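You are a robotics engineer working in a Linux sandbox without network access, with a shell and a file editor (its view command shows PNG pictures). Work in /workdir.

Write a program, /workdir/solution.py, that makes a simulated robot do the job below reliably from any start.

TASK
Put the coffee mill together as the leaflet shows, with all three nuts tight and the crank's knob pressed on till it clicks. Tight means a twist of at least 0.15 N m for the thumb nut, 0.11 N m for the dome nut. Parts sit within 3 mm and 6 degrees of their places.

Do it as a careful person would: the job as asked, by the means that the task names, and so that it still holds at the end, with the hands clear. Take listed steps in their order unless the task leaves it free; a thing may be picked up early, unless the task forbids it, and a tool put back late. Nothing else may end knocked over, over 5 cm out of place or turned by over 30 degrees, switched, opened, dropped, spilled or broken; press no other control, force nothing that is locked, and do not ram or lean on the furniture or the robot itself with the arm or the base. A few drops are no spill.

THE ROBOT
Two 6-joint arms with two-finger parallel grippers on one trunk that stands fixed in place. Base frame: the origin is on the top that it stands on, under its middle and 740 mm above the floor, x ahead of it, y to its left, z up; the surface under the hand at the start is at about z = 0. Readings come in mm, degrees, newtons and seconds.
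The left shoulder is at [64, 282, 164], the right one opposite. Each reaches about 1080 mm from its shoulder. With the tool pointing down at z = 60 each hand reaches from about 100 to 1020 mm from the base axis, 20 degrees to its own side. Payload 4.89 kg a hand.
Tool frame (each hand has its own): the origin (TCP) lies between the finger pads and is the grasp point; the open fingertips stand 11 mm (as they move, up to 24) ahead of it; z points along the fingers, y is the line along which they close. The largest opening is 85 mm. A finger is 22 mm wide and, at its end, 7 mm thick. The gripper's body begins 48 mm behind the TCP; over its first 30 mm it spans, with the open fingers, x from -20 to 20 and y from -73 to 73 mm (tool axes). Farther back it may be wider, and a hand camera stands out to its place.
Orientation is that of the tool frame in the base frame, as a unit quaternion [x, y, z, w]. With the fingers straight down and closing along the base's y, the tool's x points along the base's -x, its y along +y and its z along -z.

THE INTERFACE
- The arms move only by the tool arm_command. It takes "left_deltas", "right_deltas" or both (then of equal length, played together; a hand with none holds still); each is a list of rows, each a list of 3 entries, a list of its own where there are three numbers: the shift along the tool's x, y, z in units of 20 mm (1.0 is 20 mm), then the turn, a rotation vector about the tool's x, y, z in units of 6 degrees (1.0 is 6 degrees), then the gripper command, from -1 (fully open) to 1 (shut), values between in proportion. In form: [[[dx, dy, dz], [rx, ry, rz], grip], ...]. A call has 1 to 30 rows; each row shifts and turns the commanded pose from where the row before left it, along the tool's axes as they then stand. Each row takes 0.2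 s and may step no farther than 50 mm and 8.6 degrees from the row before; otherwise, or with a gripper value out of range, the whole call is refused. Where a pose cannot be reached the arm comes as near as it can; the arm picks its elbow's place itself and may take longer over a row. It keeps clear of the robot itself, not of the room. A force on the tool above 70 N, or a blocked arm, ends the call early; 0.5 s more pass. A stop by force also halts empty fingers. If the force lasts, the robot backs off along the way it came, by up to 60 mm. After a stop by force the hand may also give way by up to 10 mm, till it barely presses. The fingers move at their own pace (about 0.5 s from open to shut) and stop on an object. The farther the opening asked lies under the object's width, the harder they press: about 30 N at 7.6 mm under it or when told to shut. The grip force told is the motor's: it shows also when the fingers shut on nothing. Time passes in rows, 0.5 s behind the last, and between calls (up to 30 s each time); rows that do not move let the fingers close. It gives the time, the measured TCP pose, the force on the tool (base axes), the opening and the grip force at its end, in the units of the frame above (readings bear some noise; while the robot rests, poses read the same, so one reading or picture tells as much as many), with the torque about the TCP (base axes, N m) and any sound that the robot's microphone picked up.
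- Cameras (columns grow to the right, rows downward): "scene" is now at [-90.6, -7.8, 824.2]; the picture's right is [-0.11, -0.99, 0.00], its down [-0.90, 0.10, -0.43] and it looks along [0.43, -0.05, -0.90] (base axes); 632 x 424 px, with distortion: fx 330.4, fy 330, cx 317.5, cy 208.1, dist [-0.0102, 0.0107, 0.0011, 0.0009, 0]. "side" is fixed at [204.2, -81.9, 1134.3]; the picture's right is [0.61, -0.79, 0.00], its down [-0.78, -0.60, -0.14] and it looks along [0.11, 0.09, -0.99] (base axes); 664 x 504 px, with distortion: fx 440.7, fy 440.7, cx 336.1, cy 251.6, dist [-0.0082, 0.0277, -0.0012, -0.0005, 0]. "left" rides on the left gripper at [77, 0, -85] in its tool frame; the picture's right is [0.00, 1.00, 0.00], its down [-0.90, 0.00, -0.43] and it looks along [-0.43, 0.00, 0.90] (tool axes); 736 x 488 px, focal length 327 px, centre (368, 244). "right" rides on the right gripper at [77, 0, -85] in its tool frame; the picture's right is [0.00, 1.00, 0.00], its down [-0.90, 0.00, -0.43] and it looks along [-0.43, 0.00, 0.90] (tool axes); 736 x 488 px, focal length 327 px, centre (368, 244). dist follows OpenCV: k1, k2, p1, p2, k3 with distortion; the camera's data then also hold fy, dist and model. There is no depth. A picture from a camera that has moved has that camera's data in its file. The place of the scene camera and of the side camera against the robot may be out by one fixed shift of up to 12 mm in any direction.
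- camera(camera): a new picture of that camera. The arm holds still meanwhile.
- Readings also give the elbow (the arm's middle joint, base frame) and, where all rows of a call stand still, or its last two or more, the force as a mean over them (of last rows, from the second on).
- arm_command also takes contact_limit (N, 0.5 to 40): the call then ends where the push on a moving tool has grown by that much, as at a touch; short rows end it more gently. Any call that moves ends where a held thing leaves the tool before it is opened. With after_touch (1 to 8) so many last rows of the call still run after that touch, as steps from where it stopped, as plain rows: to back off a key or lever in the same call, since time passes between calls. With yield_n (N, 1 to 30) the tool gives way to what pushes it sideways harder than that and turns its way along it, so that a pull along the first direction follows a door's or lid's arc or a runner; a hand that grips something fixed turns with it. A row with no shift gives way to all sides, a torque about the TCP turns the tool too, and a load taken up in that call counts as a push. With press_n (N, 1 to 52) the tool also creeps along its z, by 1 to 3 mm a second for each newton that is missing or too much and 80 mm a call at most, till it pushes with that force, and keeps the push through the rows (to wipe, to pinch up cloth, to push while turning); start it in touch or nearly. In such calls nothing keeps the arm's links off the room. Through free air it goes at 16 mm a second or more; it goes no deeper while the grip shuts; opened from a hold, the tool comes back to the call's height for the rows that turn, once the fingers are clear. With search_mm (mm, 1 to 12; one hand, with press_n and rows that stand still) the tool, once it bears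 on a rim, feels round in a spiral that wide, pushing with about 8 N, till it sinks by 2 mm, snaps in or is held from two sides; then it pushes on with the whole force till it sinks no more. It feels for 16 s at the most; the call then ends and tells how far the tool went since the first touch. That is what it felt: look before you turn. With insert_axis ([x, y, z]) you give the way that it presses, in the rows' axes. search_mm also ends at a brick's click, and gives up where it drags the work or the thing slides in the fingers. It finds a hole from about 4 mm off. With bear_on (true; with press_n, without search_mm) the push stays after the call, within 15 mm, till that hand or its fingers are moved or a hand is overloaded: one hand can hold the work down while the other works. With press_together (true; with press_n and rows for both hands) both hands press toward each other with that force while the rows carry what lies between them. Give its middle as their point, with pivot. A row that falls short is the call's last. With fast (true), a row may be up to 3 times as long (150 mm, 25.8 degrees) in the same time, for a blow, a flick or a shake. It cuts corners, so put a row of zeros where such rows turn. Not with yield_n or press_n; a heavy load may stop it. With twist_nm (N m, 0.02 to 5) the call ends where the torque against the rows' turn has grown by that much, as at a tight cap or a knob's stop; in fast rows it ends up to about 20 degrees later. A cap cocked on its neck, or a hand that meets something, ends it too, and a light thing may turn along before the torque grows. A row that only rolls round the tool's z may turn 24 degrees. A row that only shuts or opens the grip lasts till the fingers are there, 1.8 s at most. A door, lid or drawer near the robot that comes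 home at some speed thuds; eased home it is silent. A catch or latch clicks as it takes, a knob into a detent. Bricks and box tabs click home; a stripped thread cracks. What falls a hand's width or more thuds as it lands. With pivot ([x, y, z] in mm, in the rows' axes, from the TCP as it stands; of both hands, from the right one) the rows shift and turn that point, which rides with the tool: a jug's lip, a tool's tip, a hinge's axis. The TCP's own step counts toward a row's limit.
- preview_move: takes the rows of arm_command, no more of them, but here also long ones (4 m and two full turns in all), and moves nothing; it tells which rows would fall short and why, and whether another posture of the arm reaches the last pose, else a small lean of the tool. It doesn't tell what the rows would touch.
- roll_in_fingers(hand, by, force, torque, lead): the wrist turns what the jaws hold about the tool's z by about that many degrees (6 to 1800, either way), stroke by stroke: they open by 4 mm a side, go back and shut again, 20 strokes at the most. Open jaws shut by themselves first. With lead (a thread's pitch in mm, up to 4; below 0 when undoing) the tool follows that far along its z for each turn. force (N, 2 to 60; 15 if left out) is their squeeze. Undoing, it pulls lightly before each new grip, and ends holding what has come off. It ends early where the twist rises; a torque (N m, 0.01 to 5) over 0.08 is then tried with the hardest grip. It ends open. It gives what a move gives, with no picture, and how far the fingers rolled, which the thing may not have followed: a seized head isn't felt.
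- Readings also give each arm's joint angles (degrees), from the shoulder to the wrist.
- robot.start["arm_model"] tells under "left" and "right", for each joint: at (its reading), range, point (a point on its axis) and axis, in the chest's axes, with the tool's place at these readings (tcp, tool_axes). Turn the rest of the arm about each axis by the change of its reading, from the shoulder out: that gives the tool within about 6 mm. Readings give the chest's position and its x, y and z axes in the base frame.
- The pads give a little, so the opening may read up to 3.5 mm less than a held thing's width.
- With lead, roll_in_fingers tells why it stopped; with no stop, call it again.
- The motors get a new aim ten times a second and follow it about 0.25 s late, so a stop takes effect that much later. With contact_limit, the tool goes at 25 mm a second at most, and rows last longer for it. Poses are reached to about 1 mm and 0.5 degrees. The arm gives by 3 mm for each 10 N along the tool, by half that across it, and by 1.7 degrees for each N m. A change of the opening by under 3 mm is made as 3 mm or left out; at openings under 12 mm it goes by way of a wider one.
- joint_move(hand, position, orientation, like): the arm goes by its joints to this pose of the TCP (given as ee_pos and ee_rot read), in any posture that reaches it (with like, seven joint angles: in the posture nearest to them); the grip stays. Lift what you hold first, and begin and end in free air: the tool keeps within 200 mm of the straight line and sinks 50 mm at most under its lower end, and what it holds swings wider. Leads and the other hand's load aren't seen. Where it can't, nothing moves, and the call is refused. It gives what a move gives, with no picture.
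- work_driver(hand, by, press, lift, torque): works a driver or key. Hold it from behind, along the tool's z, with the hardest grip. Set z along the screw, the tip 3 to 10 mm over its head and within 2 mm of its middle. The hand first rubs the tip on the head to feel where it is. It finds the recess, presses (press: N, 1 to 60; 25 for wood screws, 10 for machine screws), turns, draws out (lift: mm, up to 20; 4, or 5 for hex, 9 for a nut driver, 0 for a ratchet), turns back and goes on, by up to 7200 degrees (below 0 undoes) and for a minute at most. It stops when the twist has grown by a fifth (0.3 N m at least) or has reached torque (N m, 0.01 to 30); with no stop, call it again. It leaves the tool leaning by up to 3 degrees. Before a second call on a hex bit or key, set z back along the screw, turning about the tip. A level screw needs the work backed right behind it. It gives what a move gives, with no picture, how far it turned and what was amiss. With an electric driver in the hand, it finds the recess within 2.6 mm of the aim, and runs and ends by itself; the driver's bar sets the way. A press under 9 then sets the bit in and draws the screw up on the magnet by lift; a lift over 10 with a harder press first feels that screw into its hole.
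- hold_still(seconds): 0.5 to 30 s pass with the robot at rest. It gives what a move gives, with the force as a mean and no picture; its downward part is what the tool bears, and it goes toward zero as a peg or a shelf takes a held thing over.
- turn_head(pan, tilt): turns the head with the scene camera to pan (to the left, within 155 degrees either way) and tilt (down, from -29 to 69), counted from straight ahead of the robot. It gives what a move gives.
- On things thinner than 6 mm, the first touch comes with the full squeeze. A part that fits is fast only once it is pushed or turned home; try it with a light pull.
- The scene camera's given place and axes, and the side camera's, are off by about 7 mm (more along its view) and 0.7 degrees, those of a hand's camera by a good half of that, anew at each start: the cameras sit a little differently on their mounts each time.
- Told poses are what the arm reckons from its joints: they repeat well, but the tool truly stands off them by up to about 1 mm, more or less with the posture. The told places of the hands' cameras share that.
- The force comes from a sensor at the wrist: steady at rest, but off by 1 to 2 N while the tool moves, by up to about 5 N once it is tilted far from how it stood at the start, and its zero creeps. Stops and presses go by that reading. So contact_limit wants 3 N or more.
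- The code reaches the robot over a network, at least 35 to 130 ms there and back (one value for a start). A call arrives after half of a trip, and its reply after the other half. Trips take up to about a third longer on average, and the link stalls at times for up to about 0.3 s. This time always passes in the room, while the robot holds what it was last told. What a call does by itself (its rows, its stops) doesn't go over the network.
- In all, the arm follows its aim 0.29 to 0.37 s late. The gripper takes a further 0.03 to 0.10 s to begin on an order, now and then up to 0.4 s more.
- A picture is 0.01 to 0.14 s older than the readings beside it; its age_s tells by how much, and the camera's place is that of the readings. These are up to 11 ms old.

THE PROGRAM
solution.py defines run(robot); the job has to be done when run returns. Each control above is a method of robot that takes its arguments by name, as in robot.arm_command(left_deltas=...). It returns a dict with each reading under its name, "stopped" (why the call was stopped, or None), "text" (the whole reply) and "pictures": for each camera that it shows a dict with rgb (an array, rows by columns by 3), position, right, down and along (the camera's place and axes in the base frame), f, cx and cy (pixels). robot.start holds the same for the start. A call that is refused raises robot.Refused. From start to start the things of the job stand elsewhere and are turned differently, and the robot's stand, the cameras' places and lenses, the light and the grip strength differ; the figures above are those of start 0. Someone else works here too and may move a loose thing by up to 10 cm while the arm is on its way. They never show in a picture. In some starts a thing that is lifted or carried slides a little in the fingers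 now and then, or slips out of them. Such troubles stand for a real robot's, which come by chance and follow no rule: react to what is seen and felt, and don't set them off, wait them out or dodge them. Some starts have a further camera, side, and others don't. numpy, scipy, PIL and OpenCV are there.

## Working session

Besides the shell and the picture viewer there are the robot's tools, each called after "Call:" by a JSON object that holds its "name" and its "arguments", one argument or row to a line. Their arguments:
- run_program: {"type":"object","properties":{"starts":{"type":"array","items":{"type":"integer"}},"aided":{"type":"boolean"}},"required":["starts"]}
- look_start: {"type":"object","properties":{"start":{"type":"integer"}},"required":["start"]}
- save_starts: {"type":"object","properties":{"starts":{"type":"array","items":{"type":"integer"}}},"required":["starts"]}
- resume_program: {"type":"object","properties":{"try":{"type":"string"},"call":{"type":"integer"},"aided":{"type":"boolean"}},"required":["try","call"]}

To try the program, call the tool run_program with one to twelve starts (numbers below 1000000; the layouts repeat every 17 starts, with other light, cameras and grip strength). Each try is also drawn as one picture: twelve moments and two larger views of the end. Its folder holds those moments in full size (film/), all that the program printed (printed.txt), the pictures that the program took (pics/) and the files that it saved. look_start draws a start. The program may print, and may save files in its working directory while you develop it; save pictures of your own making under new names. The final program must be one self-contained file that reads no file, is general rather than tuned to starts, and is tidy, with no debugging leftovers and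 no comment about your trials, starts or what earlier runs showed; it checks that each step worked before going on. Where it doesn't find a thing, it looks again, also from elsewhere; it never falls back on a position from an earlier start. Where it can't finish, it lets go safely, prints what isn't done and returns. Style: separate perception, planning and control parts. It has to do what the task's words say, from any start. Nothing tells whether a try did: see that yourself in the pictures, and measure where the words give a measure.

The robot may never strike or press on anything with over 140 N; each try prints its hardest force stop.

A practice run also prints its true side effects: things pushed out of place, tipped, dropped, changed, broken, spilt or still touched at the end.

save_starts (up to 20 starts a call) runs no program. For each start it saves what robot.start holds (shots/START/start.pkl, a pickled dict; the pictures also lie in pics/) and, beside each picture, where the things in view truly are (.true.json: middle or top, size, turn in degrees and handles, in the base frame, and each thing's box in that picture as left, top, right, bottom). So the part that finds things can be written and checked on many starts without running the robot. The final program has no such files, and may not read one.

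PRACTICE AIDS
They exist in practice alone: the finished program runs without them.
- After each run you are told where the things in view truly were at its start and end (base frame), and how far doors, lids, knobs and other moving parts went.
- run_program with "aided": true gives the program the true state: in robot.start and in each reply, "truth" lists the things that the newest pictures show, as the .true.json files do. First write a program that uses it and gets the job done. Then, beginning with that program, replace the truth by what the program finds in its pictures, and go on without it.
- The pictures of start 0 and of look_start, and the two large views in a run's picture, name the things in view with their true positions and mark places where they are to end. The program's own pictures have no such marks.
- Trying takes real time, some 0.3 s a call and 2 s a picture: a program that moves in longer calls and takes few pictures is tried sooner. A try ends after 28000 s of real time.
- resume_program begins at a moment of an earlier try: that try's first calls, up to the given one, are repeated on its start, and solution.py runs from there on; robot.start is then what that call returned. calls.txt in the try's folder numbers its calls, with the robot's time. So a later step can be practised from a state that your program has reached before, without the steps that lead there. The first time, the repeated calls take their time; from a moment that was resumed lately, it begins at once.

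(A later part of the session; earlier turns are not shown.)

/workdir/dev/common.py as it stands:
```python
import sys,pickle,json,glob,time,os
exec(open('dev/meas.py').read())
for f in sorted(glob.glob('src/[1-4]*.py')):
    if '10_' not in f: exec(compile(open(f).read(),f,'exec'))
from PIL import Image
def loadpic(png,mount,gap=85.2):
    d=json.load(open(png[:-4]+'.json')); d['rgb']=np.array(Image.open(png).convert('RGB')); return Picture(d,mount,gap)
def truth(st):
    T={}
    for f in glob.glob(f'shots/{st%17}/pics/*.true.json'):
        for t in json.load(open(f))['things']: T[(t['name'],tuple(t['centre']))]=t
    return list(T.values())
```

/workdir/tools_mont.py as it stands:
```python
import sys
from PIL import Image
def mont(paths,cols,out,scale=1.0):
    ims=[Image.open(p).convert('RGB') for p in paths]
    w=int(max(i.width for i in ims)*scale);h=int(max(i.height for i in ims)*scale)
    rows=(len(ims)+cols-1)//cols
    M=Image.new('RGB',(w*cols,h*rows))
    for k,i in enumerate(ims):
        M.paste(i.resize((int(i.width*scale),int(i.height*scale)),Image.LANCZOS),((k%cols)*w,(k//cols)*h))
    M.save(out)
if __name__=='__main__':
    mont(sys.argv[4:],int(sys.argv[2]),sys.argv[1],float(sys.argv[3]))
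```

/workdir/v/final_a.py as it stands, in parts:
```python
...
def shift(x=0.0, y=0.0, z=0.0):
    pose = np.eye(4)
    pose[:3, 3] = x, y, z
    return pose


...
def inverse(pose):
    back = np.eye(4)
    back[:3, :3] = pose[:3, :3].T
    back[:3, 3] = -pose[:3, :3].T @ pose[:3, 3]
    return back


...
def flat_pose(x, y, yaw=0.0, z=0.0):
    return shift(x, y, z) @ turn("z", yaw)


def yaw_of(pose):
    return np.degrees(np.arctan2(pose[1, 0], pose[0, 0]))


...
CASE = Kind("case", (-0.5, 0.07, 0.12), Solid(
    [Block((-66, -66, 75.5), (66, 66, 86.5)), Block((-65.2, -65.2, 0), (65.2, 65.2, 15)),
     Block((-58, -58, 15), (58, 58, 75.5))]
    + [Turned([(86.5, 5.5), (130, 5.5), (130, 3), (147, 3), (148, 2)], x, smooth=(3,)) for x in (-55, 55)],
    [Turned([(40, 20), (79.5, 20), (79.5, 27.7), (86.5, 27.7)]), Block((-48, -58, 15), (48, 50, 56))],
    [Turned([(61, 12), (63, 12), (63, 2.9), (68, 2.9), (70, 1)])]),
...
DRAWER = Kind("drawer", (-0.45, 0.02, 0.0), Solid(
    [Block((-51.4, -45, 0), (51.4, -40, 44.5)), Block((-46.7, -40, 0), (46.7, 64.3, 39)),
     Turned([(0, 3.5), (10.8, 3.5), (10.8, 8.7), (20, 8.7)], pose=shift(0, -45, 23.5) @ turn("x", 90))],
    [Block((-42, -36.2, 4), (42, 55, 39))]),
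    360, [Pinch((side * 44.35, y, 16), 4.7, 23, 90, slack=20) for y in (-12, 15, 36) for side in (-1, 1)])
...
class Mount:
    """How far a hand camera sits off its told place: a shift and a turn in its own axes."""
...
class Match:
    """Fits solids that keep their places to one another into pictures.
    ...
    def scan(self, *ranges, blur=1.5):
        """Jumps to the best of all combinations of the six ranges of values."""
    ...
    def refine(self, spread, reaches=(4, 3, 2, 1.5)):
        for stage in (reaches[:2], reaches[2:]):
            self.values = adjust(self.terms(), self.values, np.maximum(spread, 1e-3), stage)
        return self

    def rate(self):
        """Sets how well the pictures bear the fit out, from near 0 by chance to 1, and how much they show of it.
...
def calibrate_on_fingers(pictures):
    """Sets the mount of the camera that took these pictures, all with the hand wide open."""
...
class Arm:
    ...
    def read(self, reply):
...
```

View /tmp/m.png

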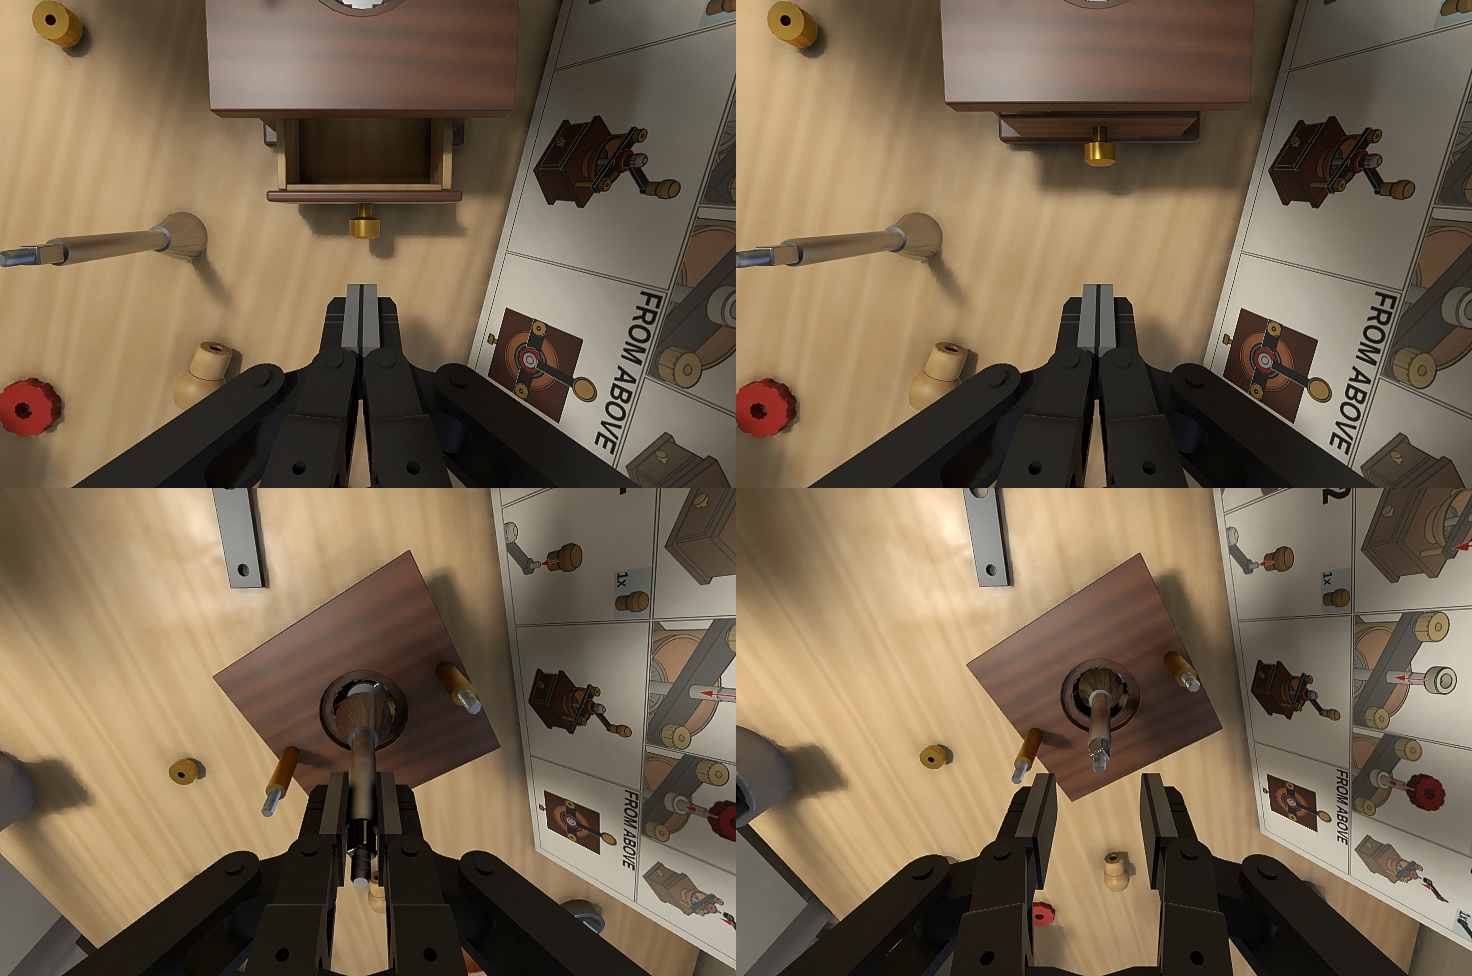

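```bash
cd /workdir; cat dev/meas.py | head -30; grep -n "class Picture" -A45 src/*.py | head -90; grep -n "class Match" -A110 src/*.py | cut -d- -f3- | head -150
```

```text
# offline measuring tool: bundle adjustment of shape parameters / poses / camera mounts
import sys,pickle,json,glob
for f in ('src/00_head.py','src/10_solids.py'): exec(open(f).read())
CAM=np.eye(4); CAM[:3,0]=[0,1,0]; CAM[:3,2]=unit(np.array([-0.4305,0,0.9026])); CAM[:3,1]=np.cross(CAM[:3,2],CAM[:3,0]); CAM[:3,3]=[77,0,-85]
def campose(p):
    C=np.eye(4); C[:3,0],C[:3,1],C[:3,2],C[:3,3]=p['right'],p['down'],p['along'],p['position']
    u,_,v=np.linalg.svd(C[:3,:3]); C[:3,:3]=u@v; return C
def proj(C,P,f=327.2,c=(367.5,243.5)):
    q=apply(inverse(C),P); return q[...,:2]/q[...,2:]*f+c
def ray(C,uv,f=327.2,c=(367.5,243.5)):
    return unit(C[:3,:3]@np.r_[(np.array(uv)-c)/f,1])
def overlay(rgb,C,items,scale=3,crop=None,rot=True):
    im=cv2.resize(rgb,None,fx=scale,fy=scale,interpolation=cv2.INTER_CUBIC)[...,::-1].copy()
    allp=[]
    for S,P in items:
        pts,_=S.edges(apply(inverse(P),C[:3,3])); uv=(proj(C,apply(P,pts))+0.5)*scale-0.5; allp.append(uv)
        for u in uv: cv2.circle(im,(int(round(u[0])),int(round(u[1]))),1,(0,255,0),-1)
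    if crop:
        uv=np.vstack(allp); a=np.maximum(uv.min(0)-crop,0).astype(int); b=(uv.max(0)+crop).astype(int); im=im[a[1]:b[1],a[0]:b[0]]
    return im[::-1,::-1].copy() if rot else im
def sheet(ims,cols,w,h,out):
    rows=(len(ims)+cols-1)//cols; M=np.zeros((rows*h,cols*w,3),np.uint8)
    for k,im in enumerate(ims):
        if im.size==0: continue
        s=min(w/im.shape[1],h/im.shape[0]); r=cv2.resize(im,None,fx=s,fy=s,interpolation=cv2.INTER_AREA if s<1 else cv2.INTER_CUBIC)[:h,:w]
        M[k//cols*h:k//cols*h+r.shape[0],k%cols*w:k%cols*w+r.shape[1]]=r
    cv2.imwrite(out,M)
def matches(img,C,P,T,R):
    uv=proj(C,P); t=unit(proj(C,P+0.5*T)-uv); n=np.c_[-t[:,1],t[:,0]]
    off=np.arange(-R-1,R+1.01,0.5)
src/30_vision.py:33:class Picture:
src/30_vision.py-34-    """A hand camera's picture, with where the hand stood; `limbs` are the parts of the robot that it may show."""
src/30_vision.py-35-
src/30_vision.py-36-    def __init__(self, data, mount, gap, limbs=None):
src/30_vision.py-37-        self.rgb, self.mount, self.gap, self.limbs = np.asarray(data["rgb"], np.uint8), mount, gap, limbs
src/30_vision.py-38-        self.focal, self.centre = data["f"], np.array([data["cx"], data["cy"]]) - 0.5
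src/30_vision.py-39-        told = shift(*data["position"])
src/30_vision.py-40-        told[:3, :3] = Rotation.from_matrix(np.transpose([data["right"], data["down"], data["along"]])).as_matrix()
src/30_vision.py-41-        self.tool = told @ inverse(Gripper.CAMERA)
src/30_vision.py-42-        self.size = np.array(self.rgb.shape[1::-1])
src/30_vision.py-43-        self.fingers = [Block(block.low - 0.6, block.high + 0.6) for block in Gripper.fingers(gap)]
src/30_vision.py-44-
src/30_vision.py-45-    @property
src/30_vision.py-46-    def pose(self):
src/30_vision.py-47-        return self.tool @ Gripper.CAMERA @ twist(self.mount.error)
src/30_vision.py-48-
src/30_vision.py-49-    @functools.cached_property
src/30_vision.py-50-    def tones(self):
src/30_vision.py-51-        """Smoothed logarithmic colours, so that an edge counts alike in light and in shade."""
src/30_vision.py-52-        return np.log(cv2.GaussianBlur(self.rgb.astype(np.float32), (0, 0), 0.8) + 30)
src/30_vision.py-53-
src/30_vision.py-54-    @functools.cached_property
src/30_vision.py-55-    def field(self):
src/30_vision.py-56-        return edge_field(self.tones, 0.022)
src/30_vision.py-57-
src/30_vision.py-58-    @functools.cached_property
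src/30_vision.py-59-    def clear(self):
src/30_vision.py-60-        """1 where the picture is not covered by the robot."""
src/30_vision.py-61-        mask = np.ones(self.rgb.shape[:2], np.uint8)
src/30_vision.py-62-        if self.limbs:
src/30_vision.py-63-            coarse = np.moveaxis(np.mgrid[2:self.size[0]:4, 2:self.size[1]:4], 0, -1).transpose(1, 0, 2)
src/30_vision.py-64-            rays = np.dstack([coarse - self.centre, np.full(coarse.shape[:2], self.focal)])
src/30_vision.py-65-            mask -= cv2.resize(self.limbs.hides(apply(self.pose, rays), self.pose[:3, 3]).astype(np.uint8), self.size)
src/30_vision.py-66-        to_camera = inverse(Gripper.CAMERA @ twist(self.mount.error))
src/30_vision.py-67-        for block in self.fingers:
src/30_vision.py-68-            corners = self.project(apply(to_camera, list(itertools.product(*zip(block.low, block.high)))))
src/30_vision.py-69-            cv2.fillConvexPoly(mask, cv2.convexHull(np.round(corners).astype(np.int32)), 0)
src/30_vision.py-70-        mask[[0, -1]], mask[:, [0, -1]] = 0, 0
src/30_vision.py-71-        return cv2.erode(mask, np.ones((7, 7), np.uint8)).astype(np.float32)
src/30_vision.py-72-
src/30_vision.py-73-    def project(self, points):
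src/30_vision.py-74-        """Pixels of points given in the camera's frame."""
src/30_vision.py-75-        return points[..., :2] / np.maximum(points[..., 2:], 1.0) * self.focal + self.centre
src/30_vision.py-76-
src/30_vision.py-77-    def pixels(self, points):
src/30_vision.py-78-        return self.project(apply(inverse(self.pose), points))
src/30_vision.py:187:class Match:
    """Fits solids that keep their places to one another into pictures.

    `members` are (solid, pose) pairs; they move with `frame`, along and about whose axes each `spread` counts.
    """

    def __init__(self, members, frame, pictures, others=()):
        self.members = [(solid, inverse(frame) @ pose) for solid, pose in members]
        self.start, self.values, self.pictures, self.others = frame, np.zeros(6), pictures, list(others)

    @property
    def frame(self):
        return self.start @ twist(self.values)

    @property
    def pose(self):
        """Where the first member now is."""
        return self.frame @ self.members[0][1]

    def terms(self):
        placed = [(solid, self.frame @ local) for solid, local in self.members]
        terms = [(Sighting(picture, *placed[k], self.others + placed[:k] + placed[k + 1:]),
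                  lambda v, front=inverse(picture.pose) @ self.start, local=local: front @ twist(v) @ local)
                 for picture in self.pictures for k, (_, local) in enumerate(self.members)]
        return [term for term in terms if len(term[0].points)]

    def scan(self, *ranges, blur=1.5):
        """Jumps to the best of all combinations of the six ranges of values."""
        steps = np.array(list(itertools.product(*[np.atleast_1d(values) for values in ranges])), float)
        shifts, turns = steps[:, :3], steps[:, 3:]
        scores = np.zeros(len(steps))
        for sighting, place in self.terms():
            picture, few = sighting.picture, slice(None, None, 1 + len(sighting.points) // 200)
            field, front = cv2.GaussianBlur(picture.field, (0, 0), blur), inverse(picture.pose) @ self.start
            for spin in np.unique(turns, axis=0):
                rows, in_camera = np.all(turns == spin, axis=1), place(self.values + np.r_[0, 0, 0, spin])
                points = apply(in_camera, sighting.points[few]) + (shifts[rows] @ front[:3, :3].T)[:, None]
                weights = doubled(sighting.lay(in_camera)[1][few]) * (few.step or 1)
                scores[rows] += (sample(field, picture.project(points)) * weights).sum(axis=(1, 2))
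        best = steps[np.argmax(scores - 1e-6 * np.abs(steps).sum(axis=1))]
        self.start, self.values = self.start @ twist(self.values + best), np.zeros(6)
        return self

    def refine(self, spread, reaches=(4, 3, 2, 1.5)):
        for stage in (reaches[:2], reaches[2:]):
            self.values = adjust(self.terms(), self.values, np.maximum(spread, 1e-3), stage)
        return self

    def rate(self):
        """Sets how well the pictures bear the fit out, from near 0 by chance to 1, and how much they show of it.

        `support` counts all edges alike; `merit` leaves out what a straight edge or shadow would give as well.
        """
        terms = self.terms()
        views = [sighting.directions(place(self.values)) for sighting, place in terms]
        varying = [view - view.mean(axis=1, keepdims=True) for view in views]
        self.support, self.merit = (sum((seen * due).sum() for seen, due in pairs)
                                    / max(sum((due * due).sum() for _, due in pairs), 1) for pairs in (views, varying))
        self.share = max([sighting.share for sighting, _ in terms], default=0.0)
        self.extent = sum(view.shape[1] for view in views)
        return self


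def square_angle(shaft_pose, pictures, others):
    """How far the square on the shaft is turned about the shaft's axis."""
    angles, span = np.arange(-45, 45, 3.0), np.arange(-1.5, 1.6, 0.3)
    supports = np.zeros(len(angles))
    for picture in pictures:
        matches = [Match([(SQUARE, shaft_pose @ turn("z", angle))], shaft_pose, [picture], others) for angle in angles]
        supports += [match.scan(span, span, 0, 0, 0, 0, blur=0.5).rate().support for match in matches]
    return angles[np.argmax(ndimage.gaussian_filter1d(supports, 1.5, mode="wrap"))]


def pad_terms(pictures):
    return [(Sighting(picture, Pads(picture.gap), picture.tool, fingers=False),
             lambda v: inverse(Gripper.CAMERA @ twist(v[:6]))) for picture in pictures]


def calibrate_on_fingers(pictures):
    """Sets the mount of the camera that took these pictures, all with the hand wide open."""
    first = pictures[0]
    field = cv2.GaussianBlur(np.mean([edge_field(p.tones, 0.05) for p in pictures], axis=0), (0, 0), 1.2)
    points, tangents = (part[::3] for part in Pads(first.gap).samples)
    back = inverse(Gripper.CAMERA)
    points, tangents = apply(back, points), tangents @ back[:3, :3].T
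    weights = doubled(first.normals(points, tangents))
    across = np.array(list(itertools.product(np.arange(-13, 13.1, 0.6), repeat=2)))
    best = (-np.inf, None)
    for depth in np.arange(-15, 15.1, 1.5):
        shifts = np.c_[across, np.full(len(across), depth)]
        scores = (sample(field, first.project(points - shifts[:, None])) * weights).sum(-1).mean(-1)
        best = max(best, (scores.max(), tuple(shifts[scores.argmax()])))
    first.mount.error = adjust(pad_terms(pictures), np.r_[best[1], 0, 0, 0], Mount.SPREAD / len(pictures) ** 0.5,
                               (4, 3, 2, 1.5, 1.5))
    for picture in pictures:
        picture.__dict__.pop("clear", None)


def calibrate_on_solid(pictures, solid, pose, others):
    """Improves the camera's mount from pictures of a solid taken at several turns of the wrist; returns its pose."""
    mount = pictures[0].mount
    values = np.r_[mount.error, np.zeros(6)]
    for reaches in ((5, 3), (2, 1.5, 1.5)):
        terms = [(Sighting(picture, solid, pose @ twist(values[6:]), others),
                  lambda v, told=picture.tool @ Gripper.CAMERA: inverse(told @ twist(v[:6])) @ pose @ twist(v[6:]))
                 for picture in pictures]
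        values = adjust(terms + pad_terms(pictures), values, np.r_[Mount.SPREAD, 5, 5, 2, 0.1, 0.1, 3], reaches)
        mount.error = values[:6]
    return pose @ twist(values[6:])
```

View /workdir/runs/021_start62/film.png

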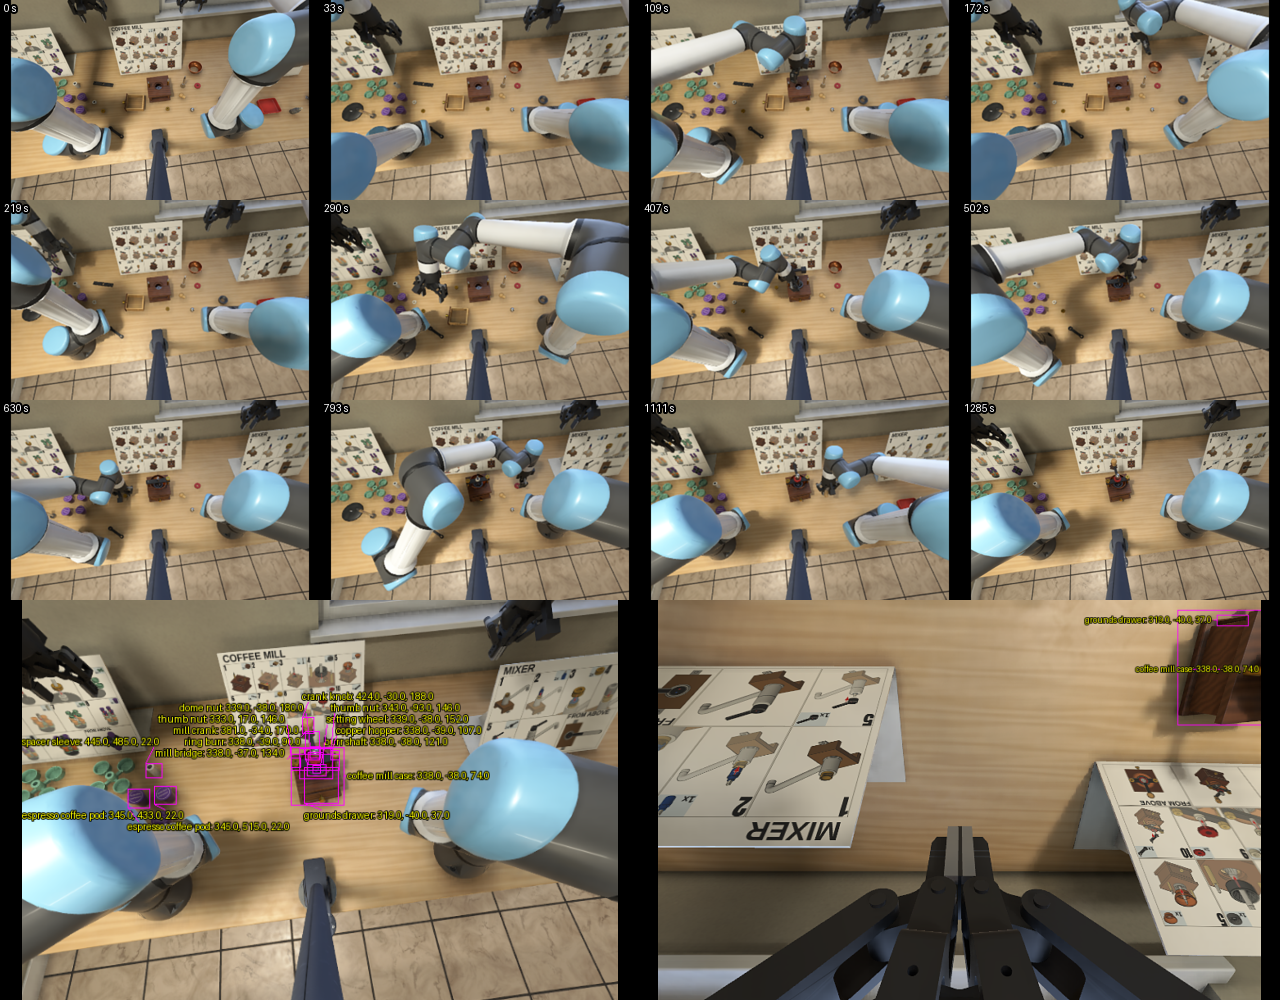

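```bash
cd /workdir; cat > dev/drw.py <<'E'
exec(open('dev/common.py').read())
run=sys.argv[1]; x,y,yaw=map(float,sys.argv[2:5]); first=int(sys.argv[5])
mounts={}
for side in ('left','right'):
    m=mounts[side]=Mount()
    fs=sorted(glob.glob(f'runs/{run}/pics/*_{side}.png'))[:7]
    calibrate_on_fingers([loadpic(f,m) for f in fs])
case=flat_pose(x,y,yaw)
for f in sorted(glob.glob(f'runs/{run}/pics/*_*t.png')):
    n=int(os.path.basename(f)[:3])
    if n<first: continue
    side='left' if 'left' in f else 'right'
    p=loadpic(f,mounts[side],30)
    span=np.arange(-5,5.1,1.0)
    m=Match([(CASE.solid,case)],case,[p]).scan(span,span,0,0,0,np.arange(-3,3.1,1)).refine((2,2,0.3,0,0,2)).rate()
    if m.support<0.35: continue
    c=m.pose; d=c@shift(0,-18,15)
    k=Match([(DRAWER.solid,d)],d,[p],[(CASE.solid,c)])
    k.scan(0,np.arange(-8,3.1,0.5),0,0,0,0).refine((0.5,2,0.5,0,0,0.5)).rate()
    if k.extent>30 and k.support>0.3: print(n,side,'case',np.round(c[:2,3],1),round(yaw_of(c),1),round(m.support,2),'drawer',np.round((inverse(c)@k.pose)[:3,3],1),round(k.support,2),k.extent)
E
python3 - <<'E'
import numpy as np
print(np.degrees(np.arctan2(22,-4))-90)
E
time python3 dev/drw.py 021_start53 400 0 14 89
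```

```text
10.30484646876603
93 left case [399.2   4.8] 15.0 0.61 drawer [ -0.  -19.8  14.2] 0.58 208
97 left case [399.6   4.3] 15.0 0.72 drawer [ -0.2 -18.5  14.9] 0.59 50
165 right case [399.1   3.8] 15.3 0.41 drawer [  0.8 -18.1  14.5] 0.4 39
167 right case [398.9   3.7] 15.3 0.4 drawer [  0.8 -18.3  14.6] 0.48 41
197 right case [399.5   5.3] 11.7 0.48 drawer [  0.1 -21.8  14.9] 0.53 195
255 right case [395.    3.6] 11.0 0.37 drawer [ -0.  -24.2  15.2] 0.52 172
345 left case [ 3.975e+02 -1.000e-01] 9.7 0.49 drawer [ -0.2 -21.4  14.9] 0.68 53
364 left case [397.6   0.7] 9.9 0.45 drawer [ -0.5 -21.2  14.7] 0.64 33
real	0m14.469s
user	0m13.640s
sys	0m0.369s
```

```bash
cd /workdir; cat dev/hooks.py; cat dev/exp7.py; cat dev/lg.sh; cat build.sh
```

```text
# ---------------------------------------------------------------- DEV ONLY
import pickle, time, base64, re, traceback
NAMES={'coffee mill case':CASE,'grounds drawer':DRAWER,'burr shaft':SHAFT,'ring burr':RING,'copper hopper':HOPPER,'mill bridge':BRIDGE,'nylon bush':BUSH,'setting wheel':WHEEL,'mill crank':CRANK,'thumb nut':THUMB_NUT,'dome nut':DOME_NUT,'crank knob':KNOB}
class Dev:
    calls=0; sup=[]; pics=0; events=[]; shop=None; t=0.0; lines=[]; last=None; truth=None; cpu=time.process_time()
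def log(*a):
    s=' '.join(str(x) for x in a); open('log.txt','a').write(f'[{Dev.calls} {Dev.t:.0f}s] {s}\n')
def fmt(v,n=1): return '('+' '.join(f'{x:.{n}f}' for x in np.ravel(v))+')'
class Spy:
    def __init__(s,robot,start=None): s._r=robot; s.start=start or robot.start; s.Refused=robot.Refused
    def __getattr__(s,k):
        f=getattr(s._r,k)
        def call(**kw):
            r=f(**kw); Dev.calls+=1; Dev.t=r.get('time_s',Dev.t)
            if 'truth' in r and k=='camera': Dev.truth=r['truth']
            if k=='camera': log('camera',kw['camera']); return r
            if k=='preview_move': log('preview',r['text'][:150]); return r
            h=kw.get('hand') or ('left' if 'left_deltas' in kw else 'right'); o={a:(fmt(b,2) if isinstance(b,list) else b) for a,b in kw.items() if 'deltas' not in a and a!='hand'}
            extra=[l for l in r['text'].split('\n') if l.strip() and not re.match(r'(time_s|left_|right_|chest|head pan|(left|right) joints allow|.*joints allow a turn)',l)]
            log(k[:4],h[0],len(kw.get(h+'_deltas',[])),o or '','pos',fmt(r[h+'_ee_pos']),'F',fmt(r[h+'_contact_force']),'M',fmt(r[h+'_moment'],2),'gap',r[h+'_finger_gap'],'|',' / '.join(extra)[:420])
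            return r
        return call
def state(shop):
    hold=lambda t:None if t.holder is None else t.holder.hand if isinstance(t.holder,Arm) else t.holder.kind.name
    return [(t.kind.name,hold(t),t.local.copy()) for t in shop.things]
def restore_things(shop,st):
    K={k.name:k for k in KINDS}; shop.things=[Thing(K[n],l.copy()) for n,h,l in st]
    for t,(n,h,l) in zip(shop.things,st): t.holder=None if h is None else shop.one(K[h]) if h in K else shop.arms[HANDS.index(h)]
def checkpoint(shop,tag):
    d=dict(call=Dev.calls,things=state(shop),arms=[(a.aim,a.opening,a.mount.error,a.parking) for a in shop.arms],model={k:shop.robot.start[k] for k in('arm_model','chest position')},depth=shop.depth,fixed=cv2.imencode('.png',shop.fixed.astype(np.uint16))[1],extra={k:v for k,v in vars(shop).items() if isinstance(v,(int,float,bool,str,np.ndarray)) and k not in('fixed',)})
    pickle.dump(d,open(f'ck_{tag}.pkl','wb')); log('CHECKPOINT',tag)
def resume(cls,robot,blob):
    d=pickle.loads(base64.b64decode(blob)); shop=cls(Spy(robot,{**robot.start,**d['model']})); restore_things(shop,d['things']); Dev.calls=d['call']
    for a,(aim,o,m,pk) in zip(shop.arms,d['arms']): a.aim,a.opening,a.mount.error,a.parking=aim,o,m,pk
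    vars(shop).update(d['extra']); shop.fixed=cv2.imdecode(d['fixed'],-1).astype(np.float32); Dev.shop=shop; return shop
_look=Arm.look
def look(arm):
    flush(); p=_look(arm); Dev.last=(p,Dev.calls)
    Dev.events.append(dict(call=Dev.calls,hand=arm.hand,gap=p.gap,mount=arm.mount.error.copy(),before=state(Dev.shop),tools=[a.pose for a in Dev.shop.arms],middle=getattr(arm.grasp,'middle',None),truth=Dev.truth)); return p
Arm.look=look
def flush():
    if Dev.last is not None:
        Dev.events[-1].update(after=state(Dev.shop),mount=Dev.last[0].mount.error.copy()); Dev.last=None; pickle.dump(Dev.events,open('events.pkl','wb'))
_play=Arm.play
def play(arm,poses,**o): flush(); return _play(arm,poses,**o)
Arm.play=play
def _wrap_measure(name):
    f=getattr(Workshop,name)
    def g(shop,first,*a,**k):
        t=first if isinstance(first,Thing) else shop.load(first); before=t.local.copy(); Dev.sup=[]; r=f(shop,first,*a,**k)
        d=untwist(t.local@inverse(before)); d[:3]=t.local[:3,3]-before[:3,3]
        log('   ',name,t.kind.name,round(r,1) if isinstance(r,float) else r,'change',fmt(d,2),'at',fmt(t.pose[:3,3]),'sup',*[f'{a:.2f}/{b:.2f}' for a,b in Dev.sup]); return r
    setattr(Workshop,name,g)
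_rate=Match.rate
def rate(m): _rate(m); Dev.sup.append((m.support,m.share)); return m
Match.rate=rate
for _n in ('spot','gauge_gripped','gauge_carried'): _wrap_measure(_n)
def from_truth(truth):
    things=[]
    for t in truth:
        k=NAMES.get(t['name'])
        if k is None: continue
        x,y,_=t['centre']; P=flat_pose(x,y,t['yaw'])
        if k is CRANK: P=P@shift(-41.5)
        if k is KNOB: P=P@turn('z',180)
        if t['tilt']>45: P=P@shift(-k.solid.middle[2])@k.rests[1]
        things.append(Thing(k,P))
    return things
def _wrap_plan():
    f=Workshop.take
    def g(s,thing,p,**o):
        log('TAKE',thing.kind.name,f'{p.arm.hand} cost {p.cost:.1f} lean {np.degrees(np.arccos(np.clip(-p.grasp.tool[2,2],-1,1))):.0f} touch {p.grasp.touch:.1f} yaw {tool_yaw(p.source@p.grasp.tool):.0f}>{tool_yaw(p.goal@p.grasp.tool):.0f} from {fmt(p.source[:3,3],0)} to {fmt(p.goal[:3,3],0)} cpu {time.process_time()-Dev.cpu:.0f}'); return f(s,thing,p,**o)
    Workshop.take=g
    h=Assembly.standoff
    def k(s,a,*p): r=h(s,a,*p); log('    STANDOFF',s.load(a).kind.name,round(r,1)); return r
    Assembly.standoff=k
_wrap_plan()
_sq=square_angle
def square_angle(*a):
    r=_sq(*a); log('    SQUARE',r); return r
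_lv=Assembly.leave
def _leave(s,arm,t,*a):
    try: return _lv(s,arm,t,*a)
    finally: log('    LEAVE',t.kind.name,'sup',*[f'{a:.2f}/{b:.2f}' for a,b in Dev.sup[-3:]],)
Assembly.leave=_leave
_Assembly=Assembly
class Assembly(_Assembly):
    ONLY=None
    def __init__(s,robot): super().__init__(robot if isinstance(robot,Spy) else Spy(robot)); Dev.shop=s
    def steps(s):
        def wrapped(name,f):
            def g():
                try: f()
                except StepFailed as e: log('TROUBLE',e); raise
                except Exception: log(traceback.format_exc()); raise
                flush(); checkpoint(s,name.split()[-1 if 'nut' not in name else 2]+('2' if 'check' in name or 'turn' in name else ''))
            return name,g
        return [wrapped(*p) for p in (s.ONLY(s) if s.ONLY else super().steps())]
    def recover(s):
        log('RECOVER')
        try: super().recover()
        except StepFailed as e: log('TROUBLE in recovery',e); raise
        except Exception: log(traceback.format_exc()); raise
    def let_go(s): super().let_go(); flush(); print('t',Dev.t,'calls',Dev.calls,'cpu',round(time.process_time()-Dev.cpu))
_find=Overview.find; _weigh=Overview.weigh
def find(o,kind,*a):
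    Dev.w=[]; r=_find(o,kind,*a)
    mine=[w for w,p in Dev.w if p is r]; rest=[w for w,p in Dev.w if r is None or np.linalg.norm(apply(p,kind.solid.middle)-apply(r,kind.solid.middle))>25]
    log('    FIND',kind.name,None if r is None else fmt(r[:3,3],0)+f' yaw {tool_yaw(r):.0f} up {r[2,2]:.1f}',fmt(mine,2),'next %.2f'%max(rest+[0]),len(Dev.w)); return r
def weigh(o,*a): r=_weigh(o,*a); Dev.w.append(r); return r
Overview.find=find; Overview.weigh=weigh
_lc=lintel_contrast
def lintel_contrast(p,pose): r=_lc(p,pose); log('    LINTEL yaw %.0f'%yaw_of(pose),'%.3f'%r); return r
#!/bin/bash
# lg.sh run start from to : compact log
grep -vE "camera|Traceback|File |\^\^|~~|^    [a-z]" runs/$1_start$2/log.txt | awk -v a=$3 -v b=$4 '{n=substr($1,2)+0; if(n>=a&&n<=b) print}' | sed -e "s/ M ([^)]*)//; s/ True//; s/-0.00/0/g; s/0.00/0/g; s/.contact_limit./cl/; s/stopped in row/ROW/; s/(right hand)//; s/(left hand)//; s/the force on the tool changed by as much.*/touch/; s/arm_ //; s/ | *$//" | cut -c1-${5:-190}
#!/bin/bash
# usage: build.sh [dev files...]
cd /workdir; cat src/[0-9]*.py "$@" > solution.py; python3 -c "import ast;ast.parse(open('solution.py').read())" && wc -l solution.py
```

```bash
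cd /workdir; wc -l src/*; sed -n 1,330p src/50_*.py
```

```text
   104 src/00_head.py
   194 src/10_solids.py
    49 src/15_gripper.py
   206 src/20_parts.py
   295 src/30_vision.py
   182 src/35_search.py
   343 src/40_planning.py
   109 src/50_arm.py
   295 src/60_hands.py
   130 src/65_scout.py
   520 src/70_job.py
  2427 total


# =============================================================================
# Control
# =============================================================================


class Arm:
    """One arm: sends its commands and keeps track of where it was told to be."""
    STROKE = 312.0

    def __init__(self, robot, hand):
        self.robot, self.hand = robot, hand
        self.kinematics, self.mount = Kinematics(robot.start, hand), Mount()
        self.berths = [tool_pose((420, -y * self.kinematics.side, 380)) for y in range(320, 461, 35)]
        self.parking, self.sounds = self.berths[0], []
        self.read(robot.start)
        self.aim, self.opening = self.pose, 85.0
        self.grasp, self.taken, self.imprint = None, None, None

    def read(self, reply):
        reading = {key[len(self.hand) + 1:]: value for key, value in reply.items() if key.startswith(self.hand)}
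        self.pose = shift(*reading["ee_pos"])
        self.pose[:3, :3] = Rotation.from_quat(reading["ee_rot"]).as_matrix()
        self.force = np.array(reading["contact_force"])
        self.gap, self.joints = reading["finger_gap"], np.delete(reading["joint angles"], 2)
        self.stopped, self.text = reply.get("stopped"), reply.get("text", "")
        self.sounds += [line for line in self.text.splitlines() if line.startswith("heard")]

    @property
    def parked(self):
        return np.linalg.norm(self.aim[:3, 3] - self.parking[:3, 3]) < 10

    @property
    def wound(self):
        """How far the wrist is rolled from its middle, in the sense that tightens a nut."""
        return self.kinematics.side * self.joints[5]

    def heard(self, *words):
        return any(word in sound for word in words for sound in self.sounds)

    def send(self, control, **arguments):
        try:
            self.read(getattr(self.robot, control)(**arguments))
        except self.robot.Refused as refusal:
            self.aim = self.pose
            raise StepFailed(f"the robot refused a command: {refusal}") from refusal

    def play(self, poses, **options):
        """Runs the tool through these poses; tells whether it got to the last."""
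        for first in range(0, len(poses), 30):
            rows = []
            for pose in poses[first:first + 30]:
                step, self.aim = untwist(inverse(self.aim) @ pose).round(6), pose
                rows.append([list(step[:3] / 20), list(step[3:] / 6), float(1 - self.opening / 42.5)])
            self.send("arm_command", **{self.hand + "_deltas": rows}, **options)
            if not (self.stopped or options or self.on_aim(1 + np.abs(rows[-1][:2]).max())):
                self.send("hold_still", seconds=0.7)
            if self.stopped or not self.on_aim(1 + np.abs(rows[-1][:2]).max()):
                self.aim = self.pose
                return False
        return True

    def on_aim(self, slack):
        miss = untwist(inverse(self.aim) @ self.pose)
        return np.linalg.norm(miss[:3]) < 3.5 * slack and np.linalg.norm(miss[3:]) < 2.5 * slack

    def move(self, *poses):
        stops = [self.aim, *poses]
        return self.play([pose for a, b in zip(stops, stops[1:]) for pose in between(a, b)] + stops[-1:])

    def feel(self, *poses, force=5.0, step=5.0):
        """Moves slowly through the poses and stops at a touch; tells whether it got to the last.

        The tool rests a little off its aim; the same offset is taken out of the new aims.
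        """
        lag = np.clip(self.aim[:3, 3] - self.pose[:3, 3], -1.2, 1.2)
        stops = [self.aim] + [shift(*lag) @ pose for pose in poses]
        return self.play([pose for a, b in zip(stops, stops[1:]) for pose in between(a, b, step)], contact_limit=force)

    def press(self, force, poses=None, **options):
        """Pushes straight down, standing still otherwise or going through the poses."""
        axis = [float(value) for value in -self.aim[2, :3]]
        self.play(poses or [self.aim] * 3, press_n=force, insert_axis=axis, **options)
        self.aim = self.pose

    def weigh(self):
        """The downward pull on the tool at rest."""
        self.send("hold_still", seconds=1.0)
        return -self.force[2]

    def jaws(self, opening):
        self.opening = float(np.clip(opening, 0, 85))
        self.play([self.aim])

    def spin(self, degrees, opening, first=None, **options):
        """Sets the jaws, goes to the pose `first` if one is given, and rolls the wrist."""
        self.opening, start = opening, self.aim if first is None else first
        angles = np.linspace(0, degrees, 2 + int(abs(degrees) / 23.9))
        return self.play([self.aim] + [start @ turn("z", angle) for angle in angles], **options)

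    def roll(self, degrees, **options):
        self.send("roll_in_fingers", hand=self.hand, by=degrees, **options)
        self.aim, self.opening = self.pose, float(np.clip(self.gap, 0, 85))

    def look(self):
        picture = Picture(self.robot.camera(camera=self.hand)["pictures"][self.hand], self.mount, self.gap)
        self.pose = picture.tool
        return picture
```

```bash
cd /workdir; python3 tools_mont.py /tmp/m.png 2 1.0 runs/021_start53/pics/{167,191,197,255}_right.png
```

```text
(no output)
```

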